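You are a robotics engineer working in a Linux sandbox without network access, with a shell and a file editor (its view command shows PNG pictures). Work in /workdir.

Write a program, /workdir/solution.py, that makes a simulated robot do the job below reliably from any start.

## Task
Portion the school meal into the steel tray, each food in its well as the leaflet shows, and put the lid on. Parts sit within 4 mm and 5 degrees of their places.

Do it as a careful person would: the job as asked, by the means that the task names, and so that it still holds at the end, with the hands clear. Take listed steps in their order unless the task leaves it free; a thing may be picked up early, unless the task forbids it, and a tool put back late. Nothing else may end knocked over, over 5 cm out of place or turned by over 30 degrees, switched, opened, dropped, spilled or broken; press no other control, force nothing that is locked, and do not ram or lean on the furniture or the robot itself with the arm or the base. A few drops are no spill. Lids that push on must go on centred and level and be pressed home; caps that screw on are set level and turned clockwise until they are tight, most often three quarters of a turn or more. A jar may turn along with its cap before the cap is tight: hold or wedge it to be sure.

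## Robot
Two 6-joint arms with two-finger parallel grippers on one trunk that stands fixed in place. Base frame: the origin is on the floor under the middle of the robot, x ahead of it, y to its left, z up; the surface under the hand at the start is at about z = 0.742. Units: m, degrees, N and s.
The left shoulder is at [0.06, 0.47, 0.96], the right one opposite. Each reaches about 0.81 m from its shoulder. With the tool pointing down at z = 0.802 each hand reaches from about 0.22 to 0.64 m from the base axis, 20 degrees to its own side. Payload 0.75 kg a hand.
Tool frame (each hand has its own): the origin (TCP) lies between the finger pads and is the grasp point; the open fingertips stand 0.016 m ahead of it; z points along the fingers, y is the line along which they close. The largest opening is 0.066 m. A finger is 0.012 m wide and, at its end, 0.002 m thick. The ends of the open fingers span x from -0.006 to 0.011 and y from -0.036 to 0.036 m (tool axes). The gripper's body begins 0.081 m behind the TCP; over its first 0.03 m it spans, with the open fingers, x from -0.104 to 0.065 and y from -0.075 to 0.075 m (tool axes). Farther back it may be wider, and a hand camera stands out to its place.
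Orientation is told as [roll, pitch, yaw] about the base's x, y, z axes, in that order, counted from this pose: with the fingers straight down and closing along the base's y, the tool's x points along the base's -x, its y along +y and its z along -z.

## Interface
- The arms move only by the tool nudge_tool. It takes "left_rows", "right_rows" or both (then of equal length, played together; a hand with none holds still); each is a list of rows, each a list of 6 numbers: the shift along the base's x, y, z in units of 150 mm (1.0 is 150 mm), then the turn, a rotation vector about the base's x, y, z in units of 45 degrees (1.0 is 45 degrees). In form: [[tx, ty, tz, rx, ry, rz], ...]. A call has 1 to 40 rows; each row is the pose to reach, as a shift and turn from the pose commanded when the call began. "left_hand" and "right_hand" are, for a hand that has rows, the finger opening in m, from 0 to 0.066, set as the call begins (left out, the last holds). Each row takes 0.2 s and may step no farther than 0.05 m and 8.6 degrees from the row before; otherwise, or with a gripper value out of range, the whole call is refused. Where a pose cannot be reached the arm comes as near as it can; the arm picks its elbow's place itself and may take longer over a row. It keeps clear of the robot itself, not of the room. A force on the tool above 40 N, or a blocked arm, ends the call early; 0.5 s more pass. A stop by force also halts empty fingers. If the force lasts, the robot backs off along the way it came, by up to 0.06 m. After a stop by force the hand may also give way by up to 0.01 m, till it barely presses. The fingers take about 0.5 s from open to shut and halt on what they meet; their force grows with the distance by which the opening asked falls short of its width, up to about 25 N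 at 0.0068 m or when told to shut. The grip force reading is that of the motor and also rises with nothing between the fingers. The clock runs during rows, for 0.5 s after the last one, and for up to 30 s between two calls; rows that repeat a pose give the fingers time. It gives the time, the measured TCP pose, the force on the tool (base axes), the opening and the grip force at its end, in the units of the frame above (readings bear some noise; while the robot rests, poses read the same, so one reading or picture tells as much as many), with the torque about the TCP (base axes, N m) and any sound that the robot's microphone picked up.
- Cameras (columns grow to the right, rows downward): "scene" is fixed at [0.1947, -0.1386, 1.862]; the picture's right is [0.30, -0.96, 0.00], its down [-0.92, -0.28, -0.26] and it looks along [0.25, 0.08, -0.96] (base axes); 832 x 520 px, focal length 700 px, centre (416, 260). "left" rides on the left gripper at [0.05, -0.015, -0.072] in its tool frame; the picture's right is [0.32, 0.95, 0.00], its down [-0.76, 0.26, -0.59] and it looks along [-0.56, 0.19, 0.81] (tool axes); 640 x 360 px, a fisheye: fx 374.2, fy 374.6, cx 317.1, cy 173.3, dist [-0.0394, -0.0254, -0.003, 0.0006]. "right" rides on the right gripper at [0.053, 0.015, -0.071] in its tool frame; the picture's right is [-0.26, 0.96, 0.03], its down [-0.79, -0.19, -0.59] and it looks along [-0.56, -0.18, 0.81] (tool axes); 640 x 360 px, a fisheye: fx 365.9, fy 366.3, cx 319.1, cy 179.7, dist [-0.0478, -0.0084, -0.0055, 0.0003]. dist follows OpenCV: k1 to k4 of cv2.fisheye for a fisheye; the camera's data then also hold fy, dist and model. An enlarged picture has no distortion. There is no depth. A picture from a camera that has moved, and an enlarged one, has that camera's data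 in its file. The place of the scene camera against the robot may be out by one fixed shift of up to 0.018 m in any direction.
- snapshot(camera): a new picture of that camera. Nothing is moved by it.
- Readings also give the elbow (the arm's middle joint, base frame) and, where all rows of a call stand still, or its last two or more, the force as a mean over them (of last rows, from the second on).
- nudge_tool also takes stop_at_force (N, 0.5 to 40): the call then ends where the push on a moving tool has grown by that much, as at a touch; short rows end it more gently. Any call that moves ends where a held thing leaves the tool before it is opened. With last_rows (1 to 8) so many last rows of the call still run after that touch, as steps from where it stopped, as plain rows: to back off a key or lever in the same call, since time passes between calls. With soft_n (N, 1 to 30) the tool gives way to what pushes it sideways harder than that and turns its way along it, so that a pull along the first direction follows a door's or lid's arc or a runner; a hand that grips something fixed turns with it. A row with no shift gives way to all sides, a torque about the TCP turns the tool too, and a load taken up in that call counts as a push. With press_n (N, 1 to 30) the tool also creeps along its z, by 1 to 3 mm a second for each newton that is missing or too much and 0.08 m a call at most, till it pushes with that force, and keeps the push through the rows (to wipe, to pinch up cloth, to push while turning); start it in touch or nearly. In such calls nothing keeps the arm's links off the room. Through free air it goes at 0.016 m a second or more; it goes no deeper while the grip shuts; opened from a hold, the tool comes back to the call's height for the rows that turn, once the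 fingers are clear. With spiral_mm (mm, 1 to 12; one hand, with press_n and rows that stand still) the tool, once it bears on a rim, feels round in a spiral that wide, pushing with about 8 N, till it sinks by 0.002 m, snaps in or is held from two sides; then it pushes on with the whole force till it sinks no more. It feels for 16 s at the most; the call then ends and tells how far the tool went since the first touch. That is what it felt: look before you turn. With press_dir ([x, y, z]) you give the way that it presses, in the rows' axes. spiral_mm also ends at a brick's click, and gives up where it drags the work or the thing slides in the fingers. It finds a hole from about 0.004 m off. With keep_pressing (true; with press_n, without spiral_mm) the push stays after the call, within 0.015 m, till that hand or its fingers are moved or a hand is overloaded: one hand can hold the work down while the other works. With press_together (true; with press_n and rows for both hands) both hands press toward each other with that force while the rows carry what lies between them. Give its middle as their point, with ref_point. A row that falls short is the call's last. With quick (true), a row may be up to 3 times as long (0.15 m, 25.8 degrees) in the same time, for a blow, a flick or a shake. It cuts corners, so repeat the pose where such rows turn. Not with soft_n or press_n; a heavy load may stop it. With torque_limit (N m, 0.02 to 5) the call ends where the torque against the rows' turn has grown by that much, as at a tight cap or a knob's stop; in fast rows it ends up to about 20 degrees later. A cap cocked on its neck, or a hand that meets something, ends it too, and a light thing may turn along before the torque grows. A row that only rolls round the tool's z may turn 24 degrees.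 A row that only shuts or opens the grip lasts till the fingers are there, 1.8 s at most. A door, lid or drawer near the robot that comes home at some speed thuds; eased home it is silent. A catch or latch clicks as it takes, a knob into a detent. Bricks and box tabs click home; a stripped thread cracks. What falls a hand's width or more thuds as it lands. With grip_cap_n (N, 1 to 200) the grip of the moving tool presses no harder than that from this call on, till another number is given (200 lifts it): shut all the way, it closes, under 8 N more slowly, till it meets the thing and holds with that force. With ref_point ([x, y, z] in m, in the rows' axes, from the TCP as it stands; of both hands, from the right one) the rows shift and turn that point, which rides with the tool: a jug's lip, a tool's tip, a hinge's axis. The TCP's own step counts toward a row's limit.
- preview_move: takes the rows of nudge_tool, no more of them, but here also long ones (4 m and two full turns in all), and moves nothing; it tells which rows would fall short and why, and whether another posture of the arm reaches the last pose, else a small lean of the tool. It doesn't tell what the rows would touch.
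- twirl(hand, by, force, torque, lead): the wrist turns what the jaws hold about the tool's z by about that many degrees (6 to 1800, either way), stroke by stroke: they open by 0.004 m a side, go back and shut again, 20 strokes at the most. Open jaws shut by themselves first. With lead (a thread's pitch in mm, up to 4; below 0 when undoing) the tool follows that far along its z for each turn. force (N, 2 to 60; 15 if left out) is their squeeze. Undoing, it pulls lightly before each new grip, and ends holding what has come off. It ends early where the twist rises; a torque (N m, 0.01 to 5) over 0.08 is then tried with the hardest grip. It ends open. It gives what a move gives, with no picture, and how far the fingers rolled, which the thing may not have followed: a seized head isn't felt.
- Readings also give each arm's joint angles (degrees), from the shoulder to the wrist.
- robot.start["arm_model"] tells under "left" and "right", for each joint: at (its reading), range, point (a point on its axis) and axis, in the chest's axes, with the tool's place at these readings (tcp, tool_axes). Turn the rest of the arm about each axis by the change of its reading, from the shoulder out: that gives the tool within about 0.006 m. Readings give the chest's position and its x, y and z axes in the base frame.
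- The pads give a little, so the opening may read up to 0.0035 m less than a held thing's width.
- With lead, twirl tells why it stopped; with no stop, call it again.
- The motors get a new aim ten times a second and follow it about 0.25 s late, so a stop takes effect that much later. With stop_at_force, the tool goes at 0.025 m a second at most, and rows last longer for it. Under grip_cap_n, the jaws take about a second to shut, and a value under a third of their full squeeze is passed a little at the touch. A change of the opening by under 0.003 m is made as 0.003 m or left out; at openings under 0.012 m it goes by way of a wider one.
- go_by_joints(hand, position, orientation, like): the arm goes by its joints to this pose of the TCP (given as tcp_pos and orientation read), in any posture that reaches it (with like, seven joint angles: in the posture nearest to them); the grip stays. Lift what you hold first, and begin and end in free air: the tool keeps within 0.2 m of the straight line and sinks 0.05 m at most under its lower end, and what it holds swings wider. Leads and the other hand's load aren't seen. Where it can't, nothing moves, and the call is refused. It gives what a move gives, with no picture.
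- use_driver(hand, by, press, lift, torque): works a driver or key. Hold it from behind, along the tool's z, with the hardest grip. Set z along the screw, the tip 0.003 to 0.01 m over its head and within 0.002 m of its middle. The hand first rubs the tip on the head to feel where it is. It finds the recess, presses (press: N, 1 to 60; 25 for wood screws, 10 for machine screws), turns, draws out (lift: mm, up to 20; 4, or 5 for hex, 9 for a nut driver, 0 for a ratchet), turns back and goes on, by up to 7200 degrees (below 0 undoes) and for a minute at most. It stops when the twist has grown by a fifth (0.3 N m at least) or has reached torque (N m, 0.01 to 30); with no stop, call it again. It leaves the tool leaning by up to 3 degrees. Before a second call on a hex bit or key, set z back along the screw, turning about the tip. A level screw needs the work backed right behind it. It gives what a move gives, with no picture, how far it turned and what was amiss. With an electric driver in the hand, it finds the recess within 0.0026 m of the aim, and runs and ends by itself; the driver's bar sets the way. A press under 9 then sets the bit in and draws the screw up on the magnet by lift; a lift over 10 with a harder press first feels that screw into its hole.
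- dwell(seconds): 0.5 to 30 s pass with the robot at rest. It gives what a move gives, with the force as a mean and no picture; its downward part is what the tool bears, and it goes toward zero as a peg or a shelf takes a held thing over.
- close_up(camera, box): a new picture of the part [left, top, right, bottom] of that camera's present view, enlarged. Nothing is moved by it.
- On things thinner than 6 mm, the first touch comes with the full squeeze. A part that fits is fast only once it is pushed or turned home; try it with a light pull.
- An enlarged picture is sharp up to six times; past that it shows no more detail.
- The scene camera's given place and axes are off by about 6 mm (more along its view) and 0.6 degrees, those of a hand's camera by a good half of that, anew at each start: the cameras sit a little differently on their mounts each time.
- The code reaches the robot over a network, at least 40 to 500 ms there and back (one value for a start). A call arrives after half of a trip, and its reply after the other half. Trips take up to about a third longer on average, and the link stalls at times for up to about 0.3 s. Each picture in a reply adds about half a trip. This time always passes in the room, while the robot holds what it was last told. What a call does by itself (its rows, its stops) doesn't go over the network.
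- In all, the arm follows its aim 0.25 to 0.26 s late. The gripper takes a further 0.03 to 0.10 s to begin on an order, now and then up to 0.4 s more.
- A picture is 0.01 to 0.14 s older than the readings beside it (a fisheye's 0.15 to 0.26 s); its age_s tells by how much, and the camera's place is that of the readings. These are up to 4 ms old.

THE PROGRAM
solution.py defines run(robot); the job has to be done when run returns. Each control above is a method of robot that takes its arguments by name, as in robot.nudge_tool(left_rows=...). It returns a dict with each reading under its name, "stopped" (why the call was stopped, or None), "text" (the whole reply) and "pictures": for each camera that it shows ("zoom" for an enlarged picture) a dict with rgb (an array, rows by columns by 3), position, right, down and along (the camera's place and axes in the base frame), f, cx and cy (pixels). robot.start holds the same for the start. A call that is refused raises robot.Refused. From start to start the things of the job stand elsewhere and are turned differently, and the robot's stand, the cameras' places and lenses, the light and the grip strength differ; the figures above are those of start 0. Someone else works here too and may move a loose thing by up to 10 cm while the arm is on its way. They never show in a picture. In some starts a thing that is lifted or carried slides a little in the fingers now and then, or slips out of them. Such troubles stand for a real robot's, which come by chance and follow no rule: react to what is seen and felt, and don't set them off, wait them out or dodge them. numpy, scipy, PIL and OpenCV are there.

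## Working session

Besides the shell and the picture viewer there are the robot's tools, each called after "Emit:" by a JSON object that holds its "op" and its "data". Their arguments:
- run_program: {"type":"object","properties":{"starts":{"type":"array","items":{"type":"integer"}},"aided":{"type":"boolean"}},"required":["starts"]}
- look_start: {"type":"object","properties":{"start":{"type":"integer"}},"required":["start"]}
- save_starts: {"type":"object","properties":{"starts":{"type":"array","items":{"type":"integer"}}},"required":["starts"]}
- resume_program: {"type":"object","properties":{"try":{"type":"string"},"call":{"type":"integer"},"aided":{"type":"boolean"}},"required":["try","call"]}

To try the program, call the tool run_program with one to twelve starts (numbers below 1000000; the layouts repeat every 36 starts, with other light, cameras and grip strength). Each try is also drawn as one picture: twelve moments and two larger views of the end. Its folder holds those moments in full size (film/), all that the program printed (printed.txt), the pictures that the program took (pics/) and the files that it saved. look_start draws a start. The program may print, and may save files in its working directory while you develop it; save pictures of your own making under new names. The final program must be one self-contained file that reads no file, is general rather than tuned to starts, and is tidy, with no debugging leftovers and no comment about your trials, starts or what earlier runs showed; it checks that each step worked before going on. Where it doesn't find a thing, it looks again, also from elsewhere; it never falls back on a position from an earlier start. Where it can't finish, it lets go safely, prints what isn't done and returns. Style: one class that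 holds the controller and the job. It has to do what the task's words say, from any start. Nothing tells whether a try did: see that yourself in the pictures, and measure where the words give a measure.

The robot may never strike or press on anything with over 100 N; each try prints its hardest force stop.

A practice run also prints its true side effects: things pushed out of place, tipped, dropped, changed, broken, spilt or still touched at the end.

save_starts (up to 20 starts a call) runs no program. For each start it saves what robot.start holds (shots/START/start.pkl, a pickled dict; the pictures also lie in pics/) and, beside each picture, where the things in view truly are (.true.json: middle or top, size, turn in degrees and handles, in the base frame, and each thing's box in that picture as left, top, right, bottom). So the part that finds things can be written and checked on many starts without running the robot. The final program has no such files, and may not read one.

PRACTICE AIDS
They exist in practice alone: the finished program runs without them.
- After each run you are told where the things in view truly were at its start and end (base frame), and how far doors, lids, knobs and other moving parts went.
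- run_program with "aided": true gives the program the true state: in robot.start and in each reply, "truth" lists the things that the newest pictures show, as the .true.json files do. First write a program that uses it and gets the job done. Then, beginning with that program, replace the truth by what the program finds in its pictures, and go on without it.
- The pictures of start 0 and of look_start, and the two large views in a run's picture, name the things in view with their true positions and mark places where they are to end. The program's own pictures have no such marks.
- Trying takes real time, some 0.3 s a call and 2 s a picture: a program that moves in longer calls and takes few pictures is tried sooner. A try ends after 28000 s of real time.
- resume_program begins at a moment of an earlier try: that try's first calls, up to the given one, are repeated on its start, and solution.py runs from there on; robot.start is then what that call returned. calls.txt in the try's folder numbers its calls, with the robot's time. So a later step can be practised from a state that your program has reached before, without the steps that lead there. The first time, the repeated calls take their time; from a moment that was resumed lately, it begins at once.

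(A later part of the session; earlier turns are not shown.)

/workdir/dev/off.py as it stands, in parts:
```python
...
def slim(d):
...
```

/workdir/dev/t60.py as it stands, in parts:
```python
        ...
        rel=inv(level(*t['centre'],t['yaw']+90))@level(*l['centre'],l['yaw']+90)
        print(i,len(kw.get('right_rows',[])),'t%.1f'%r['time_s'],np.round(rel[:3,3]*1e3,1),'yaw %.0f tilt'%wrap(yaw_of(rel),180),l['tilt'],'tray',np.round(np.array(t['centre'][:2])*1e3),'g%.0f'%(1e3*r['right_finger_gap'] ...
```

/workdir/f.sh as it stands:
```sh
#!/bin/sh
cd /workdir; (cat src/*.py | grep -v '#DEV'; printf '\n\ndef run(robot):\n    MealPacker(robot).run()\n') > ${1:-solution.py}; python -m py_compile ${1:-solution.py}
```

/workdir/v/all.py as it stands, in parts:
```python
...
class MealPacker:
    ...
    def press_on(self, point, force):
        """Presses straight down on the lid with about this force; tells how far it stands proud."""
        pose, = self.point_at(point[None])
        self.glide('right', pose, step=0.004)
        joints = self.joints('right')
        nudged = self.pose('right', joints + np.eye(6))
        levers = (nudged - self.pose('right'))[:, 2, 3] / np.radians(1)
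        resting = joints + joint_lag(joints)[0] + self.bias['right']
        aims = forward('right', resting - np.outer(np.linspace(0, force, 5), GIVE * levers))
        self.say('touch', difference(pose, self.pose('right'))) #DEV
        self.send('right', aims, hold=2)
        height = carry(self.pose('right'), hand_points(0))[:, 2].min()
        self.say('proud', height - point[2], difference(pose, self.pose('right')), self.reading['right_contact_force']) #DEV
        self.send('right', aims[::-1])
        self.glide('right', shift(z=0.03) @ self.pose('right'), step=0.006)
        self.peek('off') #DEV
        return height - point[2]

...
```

```bash
cd /workdir && cat > dev/peek.py <<'EOF'
def run(robot):
    for t in robot.snapshot(camera='scene')['truth']:
        if 'lid' in t['name']:print(t['name'],t['tilt'],t['foot_top_z'])
EOF
cp dev/peek.py solution.py; sed -n '640,650p;690,700p' runs/060_start819/calls.txt | tr '\n' ';'
```

```text
640 1803.8 s nudge_tool;641 1805.3 s nudge_tool;642 1807.9 s nudge_tool;643 1810.6 s nudge_tool;644 1812.1 s nudge_tool;645 1813.8 s nudge_tool;646 1817.2 s nudge_tool;647 1819.9 s nudge_tool;648 1823.1 s nudge_tool;649 1823.3 s close_up;650 1825.0 s nudge_tool;690 1958.3 s nudge_tool;691 1960.1 s nudge_tool;692 1962.7 s nudge_tool;693 1971.5 s nudge_tool;694 1974.5 s nudge_tool;695 1976.2 s nudge_tool;696 1980.4 s nudge_tool;697 1982.6 s nudge_tool;698 1991.4 s nudge_tool;699 1992.6 s nudge_tool;700 1992.9 s close_up;
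```

Emit:
{"op": "resume_program", "data": {"try": "060_start819", "call": 649, "aided": true}}

```text
start 819: the program ran to its end; ended at 1824 s after 1 calls; force stops 0; side effects: none; picture: runs/061_start819/film.png
truly, at the start (base frame, m): school meal tray middle [0.529, -0.293, 0.768], turned 138.0 degrees; rice round middle [0.416, 0.17, 0.767], turned -166.0 degrees; rice round middle [0.399, 0.114, 0.767], turned 76.0 degrees; rice round middle [0.415, 0.025, 0.767], turned -172.0 degrees; tempeh block middle [0.489, 0.212, 0.757], turned -161.0 degrees; tempeh block middle [0.482, 0.129, 0.757], turned 134.0 degrees; fried drumstick middle [0.59, 0.098, 0.764], turned 105.0 degrees; corn cob piece middle [0.532, 0.064, 0.766], turned -62.0 degrees; watermelon piece middle [0.573, 0.207, 0.761], turned -99.0 degrees; school meal tray lid middle [0.559, -0.555, 0.8], turned -13.0 degrees; serving pan middle [0.508, 0.128, 0.755], turned -78.0 degrees
truly, at the end (base frame, m): school meal tray middle [0.457, -0.253, 0.768], turned 131.0 degrees; rice round middle [0.428, -0.227, 0.767], turned -172.0 degrees; rice round middle [0.357, -0.284, 0.767], turned -116.0 degrees; rice round middle [0.392, -0.255, 0.767], turned 163.0 degrees; tempeh block middle [0.491, -0.296, 0.757], turned 36.0 degrees; tempeh block middle [0.491, -0.295, 0.773], turned 36.0 degrees; fried drumstick middle [0.423, -0.347, 0.764], turned -137.0 degrees; corn cob piece middle [0.559, -0.242, 0.766], turned 45.0 degrees; watermelon piece middle [0.49, -0.168, 0.76], turned 136.0 degrees; school meal tray lid middle [0.454, -0.258, 0.795], turned -49.0 degrees; serving pan middle [0.51, 0.13, 0.755], turned -79.0 degrees; lid stand middle [0.572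, -0.539, 0.772], turned -102.0 degrees
school meal tray lid 1 [0.784, 0.805]
lid stand 0 [0.745, 0.799]
```

Emit:
{"op": "resume_program", "data": {"try": "060_start819", "call": 642, "aided": true}}

```text
start 819: the program ran to its end; ended at 1808 s after 1 calls; force stops 0; side effects: wj cover is still touched; picture: runs/062_start819/film.png
truly, at the start (base frame, m): school meal tray middle [0.529, -0.293, 0.768], turned 138.0 degrees; rice round middle [0.416, 0.17, 0.767], turned -166.0 degrees; rice round middle [0.399, 0.114, 0.767], turned 76.0 degrees; rice round middle [0.415, 0.025, 0.767], turned -172.0 degrees; tempeh block middle [0.489, 0.212, 0.757], turned -161.0 degrees; tempeh block middle [0.482, 0.129, 0.757], turned 134.0 degrees; fried drumstick middle [0.59, 0.098, 0.764], turned 105.0 degrees; corn cob piece middle [0.532, 0.064, 0.766], turned -62.0 degrees; watermelon piece middle [0.573, 0.207, 0.761], turned -99.0 degrees; school meal tray lid middle [0.559, -0.555, 0.8], turned -13.0 degrees; serving pan middle [0.508, 0.128, 0.755], turned -78.0 degrees
truly, at the end (base frame, m): school meal tray middle [0.459, -0.259, 0.768], turned 130.0 degrees; rice round middle [0.427, -0.23, 0.767], turned -168.0 degrees; rice round middle [0.357, -0.289, 0.767], turned -114.0 degrees; rice round middle [0.392, -0.259, 0.767], turned 165.0 degrees; tempeh block middle [0.492, -0.298, 0.757], turned 39.0 degrees; tempeh block middle [0.491, -0.296, 0.773], turned 39.0 degrees; fried drumstick middle [0.424, -0.352, 0.764], turned -137.0 degrees; corn cob piece middle [0.557, -0.24, 0.766], turned 47.0 degrees; watermelon piece middle [0.494, -0.173, 0.76], turned 131.0 degrees; school meal tray lid middle [0.47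, -0.27, 0.827], turned -50.0 degrees; lid stand middle [0.572, -0.539, 0.772], turned -102.0 degrees; serving pan middle [0.51, 0.13, 0.755], turned -79.0 degrees
school meal tray lid 22 [0.779, 0.876]
lid stand 0 [0.745, 0.799]
```

```bash
cd /workdir && ./f.sh; cd dev; python sc_.py - <<'EOF' | head -2
819 459 -259 130; r 427 -230; r 357 -289; r 392 -259; t 492 -298 39; t 491 -296 39; d 424 -352 -137; c 557 -240; m 494 -173 131; l 470 -270 -50
819 457 -253 131; r 428 -227; r 357 -284; r 392 -255; t 491 -296 36; t 491 -295 36; d 423 -347 -137; c 559 -242; m 490 -168 136; l 454 -258 -49
EOF
cd ..; python - <<'EOF'
import cv2,numpy as np
I=[cv2.resize(cv2.imread('runs/060_start819/pics/%d_zoom.png'%i),(520,325),interpolation=cv2.INTER_AREA) for i in (694,704)]
cv2.imwrite('v/a.png',np.hstack(I))
EOF
```

```text
819 sc1.007 r1.2 r1.5 r0.7 t1.4/1 t1.5/1 d1.8/3 c1.6 m1.6/1 l15.6/0 r[ 1.2 -0.1] r[-1.5  0.1] r[-0.6 -0.4] t[-0.7  1.2] t[-1.2 -0.9] d[-1.8 -0.2] c[-0.9 -1.3] m[-0.7 -1.4] l[-1.4 15.5]
819 sc1.007 r4.1 r3.1 r2.2 t5.3/5 t4.4/5 d1.1/2 c9.1 m0.9/5 l5.8/0 r[0.2 4. ] r[-3.1  0.5] r[-1.6  1.6] t[2.  4.9] t[1.4 4.2] d[-1.1 -0.3] c[2.2 8.9] m[ 0.7 -0.5] l[5.5 1.8]
```

View /workdir/v/a.png

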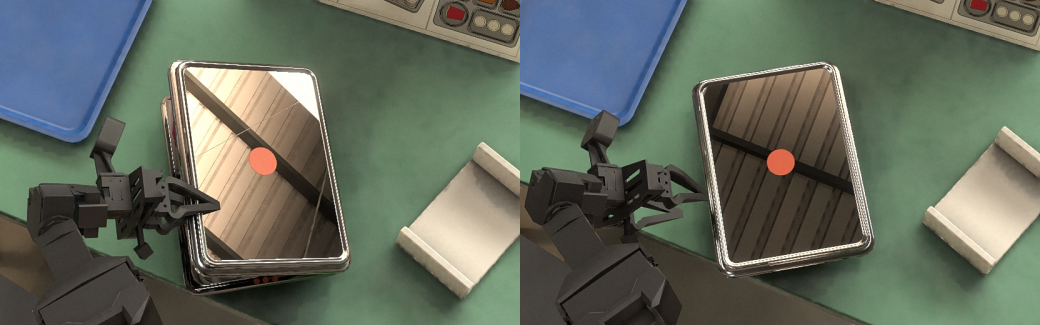

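```bash
cd /workdir; cp dev/peek.py solution.py
```

```text
(no output)
```

Emit:
{"op": "resume_program", "data": {"try": "060_start819", "call": 647, "aided": true}}

```text
start 819: the program ran to its end; ended at 1820 s after 1 calls; force stops 0; side effects: the hand isn't clear of wj cover; picture: runs/063_start819/film.png
truly, at the start (base frame, m): school meal tray middle [0.529, -0.293, 0.768], turned 138.0 degrees; rice round middle [0.416, 0.17, 0.767], turned -166.0 degrees; rice round middle [0.399, 0.114, 0.767], turned 76.0 degrees; rice round middle [0.415, 0.025, 0.767], turned -172.0 degrees; tempeh block middle [0.489, 0.212, 0.757], turned -161.0 degrees; tempeh block middle [0.482, 0.129, 0.757], turned 134.0 degrees; fried drumstick middle [0.59, 0.098, 0.764], turned 105.0 degrees; corn cob piece middle [0.532, 0.064, 0.766], turned -62.0 degrees; watermelon piece middle [0.573, 0.207, 0.761], turned -99.0 degrees; school meal tray lid middle [0.559, -0.555, 0.8], turned -13.0 degrees; serving pan middle [0.508, 0.128, 0.755], turned -78.0 degrees
truly, at the end (base frame, m): school meal tray middle [0.457, -0.253, 0.768], turned 131.0 degrees; school meal tray lid middle [0.454, -0.258, 0.795], turned -49.0 degrees; serving pan middle [0.51, 0.13, 0.755], turned -79.0 degrees; lid stand middle [0.572, -0.539, 0.772], turned -102.0 degrees
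school meal tray lid 1 [0.784, 0.805]
lid stand 0 [0.745, 0.799]
```

```bash
cd /workdir && ./f.sh; cd dev; python t98.py 03 04 05 2>/dev/null | awk -F'|' '{print $1,$2,$3,$4,$6}' | sort -k3,3 -k2,2 | tr -s ' '
```

```text
043_2 S 20 2:0.7/0.9 0:0.1/0.9 
030_105 L 20 5:0.6/2.0 0:0.3/1.2 
032_149 L 20 2:0.9/0.9 1:1.0/0.0 
032_173 L 20 3:0.4/1.8 0:0.1/0.9 
039_295 L 20 1:1.0/1.6 17:0.5/5.5 
039_297 L 20 4:0.6/0.9 18:0.5/3.9 
043_522 L 20 4:0.9/0.7 1:0.9/0.9 
044_526 L 20 3:0.6/1.6 17:0.7/5.8 
045_537 L 20 1:0.4/1.1 0:0.1/0.9 
045_538 L 20 0:0.3/0.9 0:0.0/0.0 
045_545 L 20 0:0.6/1.0 0:0.0/0.0 
032_169 S 20 5:0.2/2.1 0:0.1/0.9 
039_290 S 20 0:0.4/0.6 0:0.1/0.9 
039_302 S 20 5:0.3/1.2 15:0.1/1.1 
040_301 S 20 2:0.7/1.4 0:0.0/0.0 
040_303 S 20 4:0.3/0.9 0:0.0/0.0 
040_316 S 20 1:0.5/0.9 0:0.0/0.0 
042_299 S 20 0:0.0/0.0 0:0.0/0.0 
043_510 S 20 2:0.2/1.3 20:0.3/2.0 
044_523 S 20 3:0.8/1.3 20:1.1/1.1 
044_528 S 20 4:0.1/1.0 0:0.0/0.0 
042_12 L 28 0:0.0/0.0 0:0.0/0.0 
042_27 S 28 4:0.1/1.3 1:1.0/0.0 
039_314 L 28 5:0.1/0.9 0:0.0/0.0 
040_318 L 28 1:0.8/0.8 0:0.0/0.0 
044_524 L 28 2:0.9/1.3 0:0.1/0.9 
045_535 L 28 1:0.5/1.4 0:0.0/0.0 
038_220 S 28 0:0.3/0.8 0:0.0/0.0 
042_400 S 28 3:0.7/1.4 0:0.0/0.0 
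043_512 S 28 0:0.0/0.0 0:0.0/0.0 
043_514 S 28 4:0.3/0.9 0:0.0/0.0 
044_527 S 28 7:1.1/1.1 0:0.0/0.0 
042_35 L 30 5:0.5/1.4 0:0.0/0.0 
039_305 L 30 5:0.6/0.6 0:0.0/0.0 
045_536 L 30 0:0.9/0.9 1:1.0/0.0 
045_540 L 30 0:0.0/0.0 0:0.0/0.0 
038_237 S 30 3:0.9/1.5 0:0.0/0.0 
043_507 S 30 1:0.3/0.9 0:0.0/0.0 
032_179 L 38 6:0.6/0.8 0:0.0/0.0 
032_165 S 38 6:0.4/1.3 0:0.0/0.0 
```

```bash
cd /workdir; cd dev; python t98.py 045_start540 051_start612; cd ..; for d in 045_start540 051_start612 052_start612 045_start536 043_start507 052_start620 052_start666; do echo $d; grep -E ' (under|hooked|low|rim|out) |down.*tray' runs/$d/say.txt | tail -6 | sed -E 's/,//g; s/(tray \[[^ ]+ [^ ]+) .* ([^ ]+\])/\1 \2/; s/\.0([] ])/\1/g' | cut -d' ' -f2- | tr '\n' ';'; echo; done
```

```text
045_540  | L | 30 |  0:0.0/0.0 |  9:5.9/19.2 |  0:0.0/0.0 |  1:0.9/0.9 |  8:5.0/18.4
051_612  | L | 30 |  2:0.2/1.4 |  1:1.2/0.9 |  0:0.0/0.0 |  0:0.4/1.0 |  3:1.4/1.9
045_start540
under 126.2194 0 0 [-0.08 0.1088] 15 0 False [42 20] [30 19 21];down [2 15 73.6 21 0 -1] tray [0 1 0.5];hooked [0 7 75.6 20 0 -1] tray [0 1 0.5];low [0.5 10 57.6 9 0 -3] tray [2 -8 3.5];rim [0.5 10 45.6 2 0 -3] tray [2 -8 3.5];out [0.5 10 45.6 2 0 -3] tray [2 -8 3.5];
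051_start612
under 83.8311 5.0909 5.0909 [-0.1 0.1088] 15 0 False [42 20] [30 19 21];down [0.3 16.5 72.6 21 0 0] tray [0 0 -0.4];hooked [-0.4 6.1 75.6 20 0 0] tray [-1 -2 -0.4];low [1 0.2 55.6 9 0 0] tray [-1 -3 -0.4];rim [2.4 -1.5 39.6 0 0 0] tray [-1 -3 -0.4];out [2.4 -1.5 39.6 0 0 0] tray [-1 -3 -0.4];
052_start612
under 115.5696 20.9091 20.9091 [-0.06 0.1087] 30 0 False [42 20] [30 19 21];down [3.6 17.8 71.6 20 0 0] tray [0 -1 -0.2];hooked [3.6 6.7 74.6 19 0 0] tray [0 -1 -0.2];low [4.7 7.6 54.6 8 0 0] tray [0 -1 -0.2];rim [5.8 8.5 44.6 2 -0 1] tray [0 -1 -0.2];out [5.8 8.5 44.6 2 -0 1] tray [0 -1 -0.2];
045_start536
under 27.0617 67.2727 67.2727 [-0.02 -0.1089] 0 0 False [18 8] [30 19 21];down [2.4 -14.1 75.5 21 0 0] tray [0 0 -0.7];hooked [3.3 -7.1 76.5 21 0 0] tray [0 0 -0.7];low [2.1 -3.7 55.5 9 -0 1] tray [0 -1 -0.7];rim [2.4 1.4 40.5 0 0 0] tray [0 0 -0.7];out [2.4 1.4 40.5 0 0 0] tray [0 0 -0.7];
043_start507
under 41.4003 0 0 [-0.1413 0.04] 0 0 False [18 8] [30 19 21];down [16.5 0.9 88.9 23 0 0] tray [0 0 -0.1];hooked [12.4 1.4 90.9 23 -0 1] tray [0 -1 -0.1];low [4.1 -0.6 54.9 7 -0 1] tray [0 -1 -0.1];rim [3.5 0.7 40.9 1 -0 1] tray [0 -1 -0.1];out [3.5 0.7 40.9 1 -0 1] tray [0 -1 -0.1];
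052_start620
under 16.6918 5.4545 5.4545 [0.1431 0.04] 15 180 False [18 8] [28 15 12];down [-14.3 -0.7 79.2 18 0 0] tray [0 0 -0.4];hooked [-6.7 -0.5 79.2 17 0 -1] tray [0 2 -0.4];low [0.2 3.2 50.2 5 0 0] tray [0 2 -0.4];rim [1.1 2.8 39.2 0 0 0] tray [0 2 -0.4];out [1.1 2.8 39.2 0 0 0] tray [0 2 -0.4];
052_start666
under 18.2639 0 0 [-0.08 0.1092] 30 180 True [18 8] [20 13 11];down [-0.6 -10.4 66.6 15 0 0] tray [0 0 -1.3];hooked [-2.2 -3.5 66.6 15 0 0] tray [-7 -3 -2.3];low [-1.9 0.7 49.6 6 0 1] tray [-7 -3 -2.3];rim [-2.8 1 46.6 4 0 1] tray [-7 -3 -2.3];out [-1.9 0.7 39.6 0 0 1] tray [-7 -3 -2.3];
```

```bash
cd /workdir; grep -E ' (hooked|low) |down.*tray' runs/045_start540/say.txt | cut -d' ' -f1,2; cat > dev/t114.py <<'EOF'
"""t114.py run first last: writes solution.py that replays these logged calls and prints the truth"""
from off import *
L=slim(sys.argv[1])['log'];C=[(i,L[i][0],L[i][1]) for i in range(int(sys.argv[2]),int(sys.argv[3])+1) if L[i][0]!='close_up']
for i,n,kw in C:print(i,len(kw['right_rows']),{k:v for k,v in kw.items() if k!='right_rows'},(np.array(kw['right_rows'][-1])*np.repeat([150,45],3)).round(0),L[i][2]['right_contact_force'],L[i][2]['right_finger_gap'],[l for l in L[i][2]['text'].split('\n') if 'sound' in l or 'heard' in l])
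open('solution.py','w').write('C=%r\n'%C+'''
def peek(robot,tag):
    T={t['name']:t for t in robot.snapshot(camera='scene')['truth']}
    print(tag,*[(n[-4:],[round(1e3*x) for x in T[n]['centre']],round(T[n]['yaw']),T[n]['tilt']) for n in ('school meal tray','school meal tray lid','corn cob piece') if n in T])
def run(robot):
    peek(robot,0)
    for i,n,kw in C:
        getattr(robot,n)(**kw);peek(robot,i)
''')
EOF
cd dev; a=$(grep -E ' hooked ' ../runs/045_start540/say.txt | cut -d' ' -f1); python t114.py runs/045_start540 $((a-1)) $((a+5))
```

```text
973 down
975 hooked
979 low
974 8 {} [  1. -12.   1.   0.   0.  -0.] [3.4, 1.6, -1.4] 0.0092 []
976 3 {'right_hand': 0.02} [0. 0. 0. 0. 0. 0.] [-0.8, -0.3, -1.1] 0.0202 []
977 3 {'right_hand': 0.066} [0. 0. 0. 0. 0. 0.] [2.0, 0.6, -2.3] 0.0661 []
978 16 {} [ -4. -12. -13. -11.  -9.   1.] [4.7, 0.4, -2.8] 0.0661 []
980 10 {} [ -0. -24.  -0.  -0.   0.   0.] [-1.6, 0.8, 0.6] 0.0661 []
```

Emit:
{"op": "resume_program", "data": {"try": "045_start540", "call": 973, "aided": true}}

```text
start 540: the program ran to its end; ended at 2740 s after 11 calls; force stops 0; side effects: the hand isn't clear of wj cover; picture: runs/064_start540/film.png
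truly, at the start (base frame, m): school meal tray middle [0.436, -0.109, 0.765], turned -79.0 degrees; rice round middle [0.406, 0.309, 0.765], turned -38.0 degrees; rice round middle [0.41, 0.203, 0.765], turned 122.0 degrees; rice round middle [0.399, 0.138, 0.765], turned -16.0 degrees; tempeh block middle [0.484, 0.287, 0.755], turned 138.0 degrees; tempeh block middle [0.478, 0.216, 0.755], turned -167.0 degrees; fried drumstick middle [0.582, 0.239, 0.762], turned -34.0 degrees; corn cob piece middle [0.483, 0.148, 0.764], turned 17.0 degrees; watermelon piece middle [0.571, 0.16, 0.758], turned -85.0 degrees; school meal tray lid middle [0.431, -0.378, 0.797], turned 15.0 degrees; serving pan middle [0.49, 0.214, 0.754], turned -95.0 degrees; lid stand middle [0.429, -0.365, 0.769], turned -100.0 degrees
truly, at the end (base frame, m): school meal tray middle [0.379, -0.1, 0.765], turned -88.0 degrees; rice round middle [0.381, -0.139, 0.764], turned 78.0 degrees; rice round middle [0.477, -0.139, 0.764], turned 39.0 degrees; rice round middle [0.431, -0.139, 0.764], turned -152.0 degrees; tempeh block middle [0.38, -0.042, 0.754], turned 178.0 degrees; tempeh block middle [0.381, -0.045, 0.77], turned -1.0 degrees; fried drumstick middle [0.467, -0.045, 0.761], turned 0.0 degrees; corn cob piece middle [0.293, -0.044, 0.763], turned 23.0 degrees; watermelon piece middle [0.3, -0.146, 0.757], turned -83.0 degrees; school meal tray lid middle [0.382, -0.101, 0.8], turned 92.0 degrees; lid stand middle [0.428, -0.366, 0.769], turned -101.0 degrees; leaflet middle [0.762, -0.149, 0.886], turned -99.0 degrees; serving pan middle [0.489, 0.219, 0.754], turned -96.0 degrees
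0 ('tray', [379, -95, 765], -90, 0) (' lid', [381, -80, 823], 89, 21) ('iece', [294, -46, 763], 24, 0)
974 ('tray', [379, -95, 765], -90, 0) (' lid', [379, -88, 825], 89, 20) ('iece', [294, -46, 763], 24, 0)
976 ('tray', [379, -95, 765], -90, 0) (' lid', [379, -88, 822], 89, 19) ('iece', [294, -47, 763], 24, 0)
977 ('tray', [379, -95, 765], -90, 0) (' lid', [379, -90, 811], 89, 12) ('iece', [294, -47, 763], 24, 0)
978 ('tray', [379, -100, 765], -88, 0) (' lid', [381, -100, 806], 92, 9) ('iece', [293, -44, 763], 23, 0)
980 ('tray', [379, -100, 765], -88, 0) (' lid', [382, -101, 800], 92, 6) ('iece', [293, -44, 763], 23, 0)
```

```bash
cd /workdir && cp solution.py v/replay540.py; ./f.sh
```

```text
(no output)
```

```bash
cd /workdir && wc -l src/*.py solution.py
```

```text
   184 src/a_head.py
   400 src/b_things.py
   217 src/c_plan.py
   384 src/d_class.py
   372 src/e_job.py
   142 src/f_slide.py
   222 src/g_lid.py
   145 src/h_run.py
  2035 solution.py
  4101 total
```

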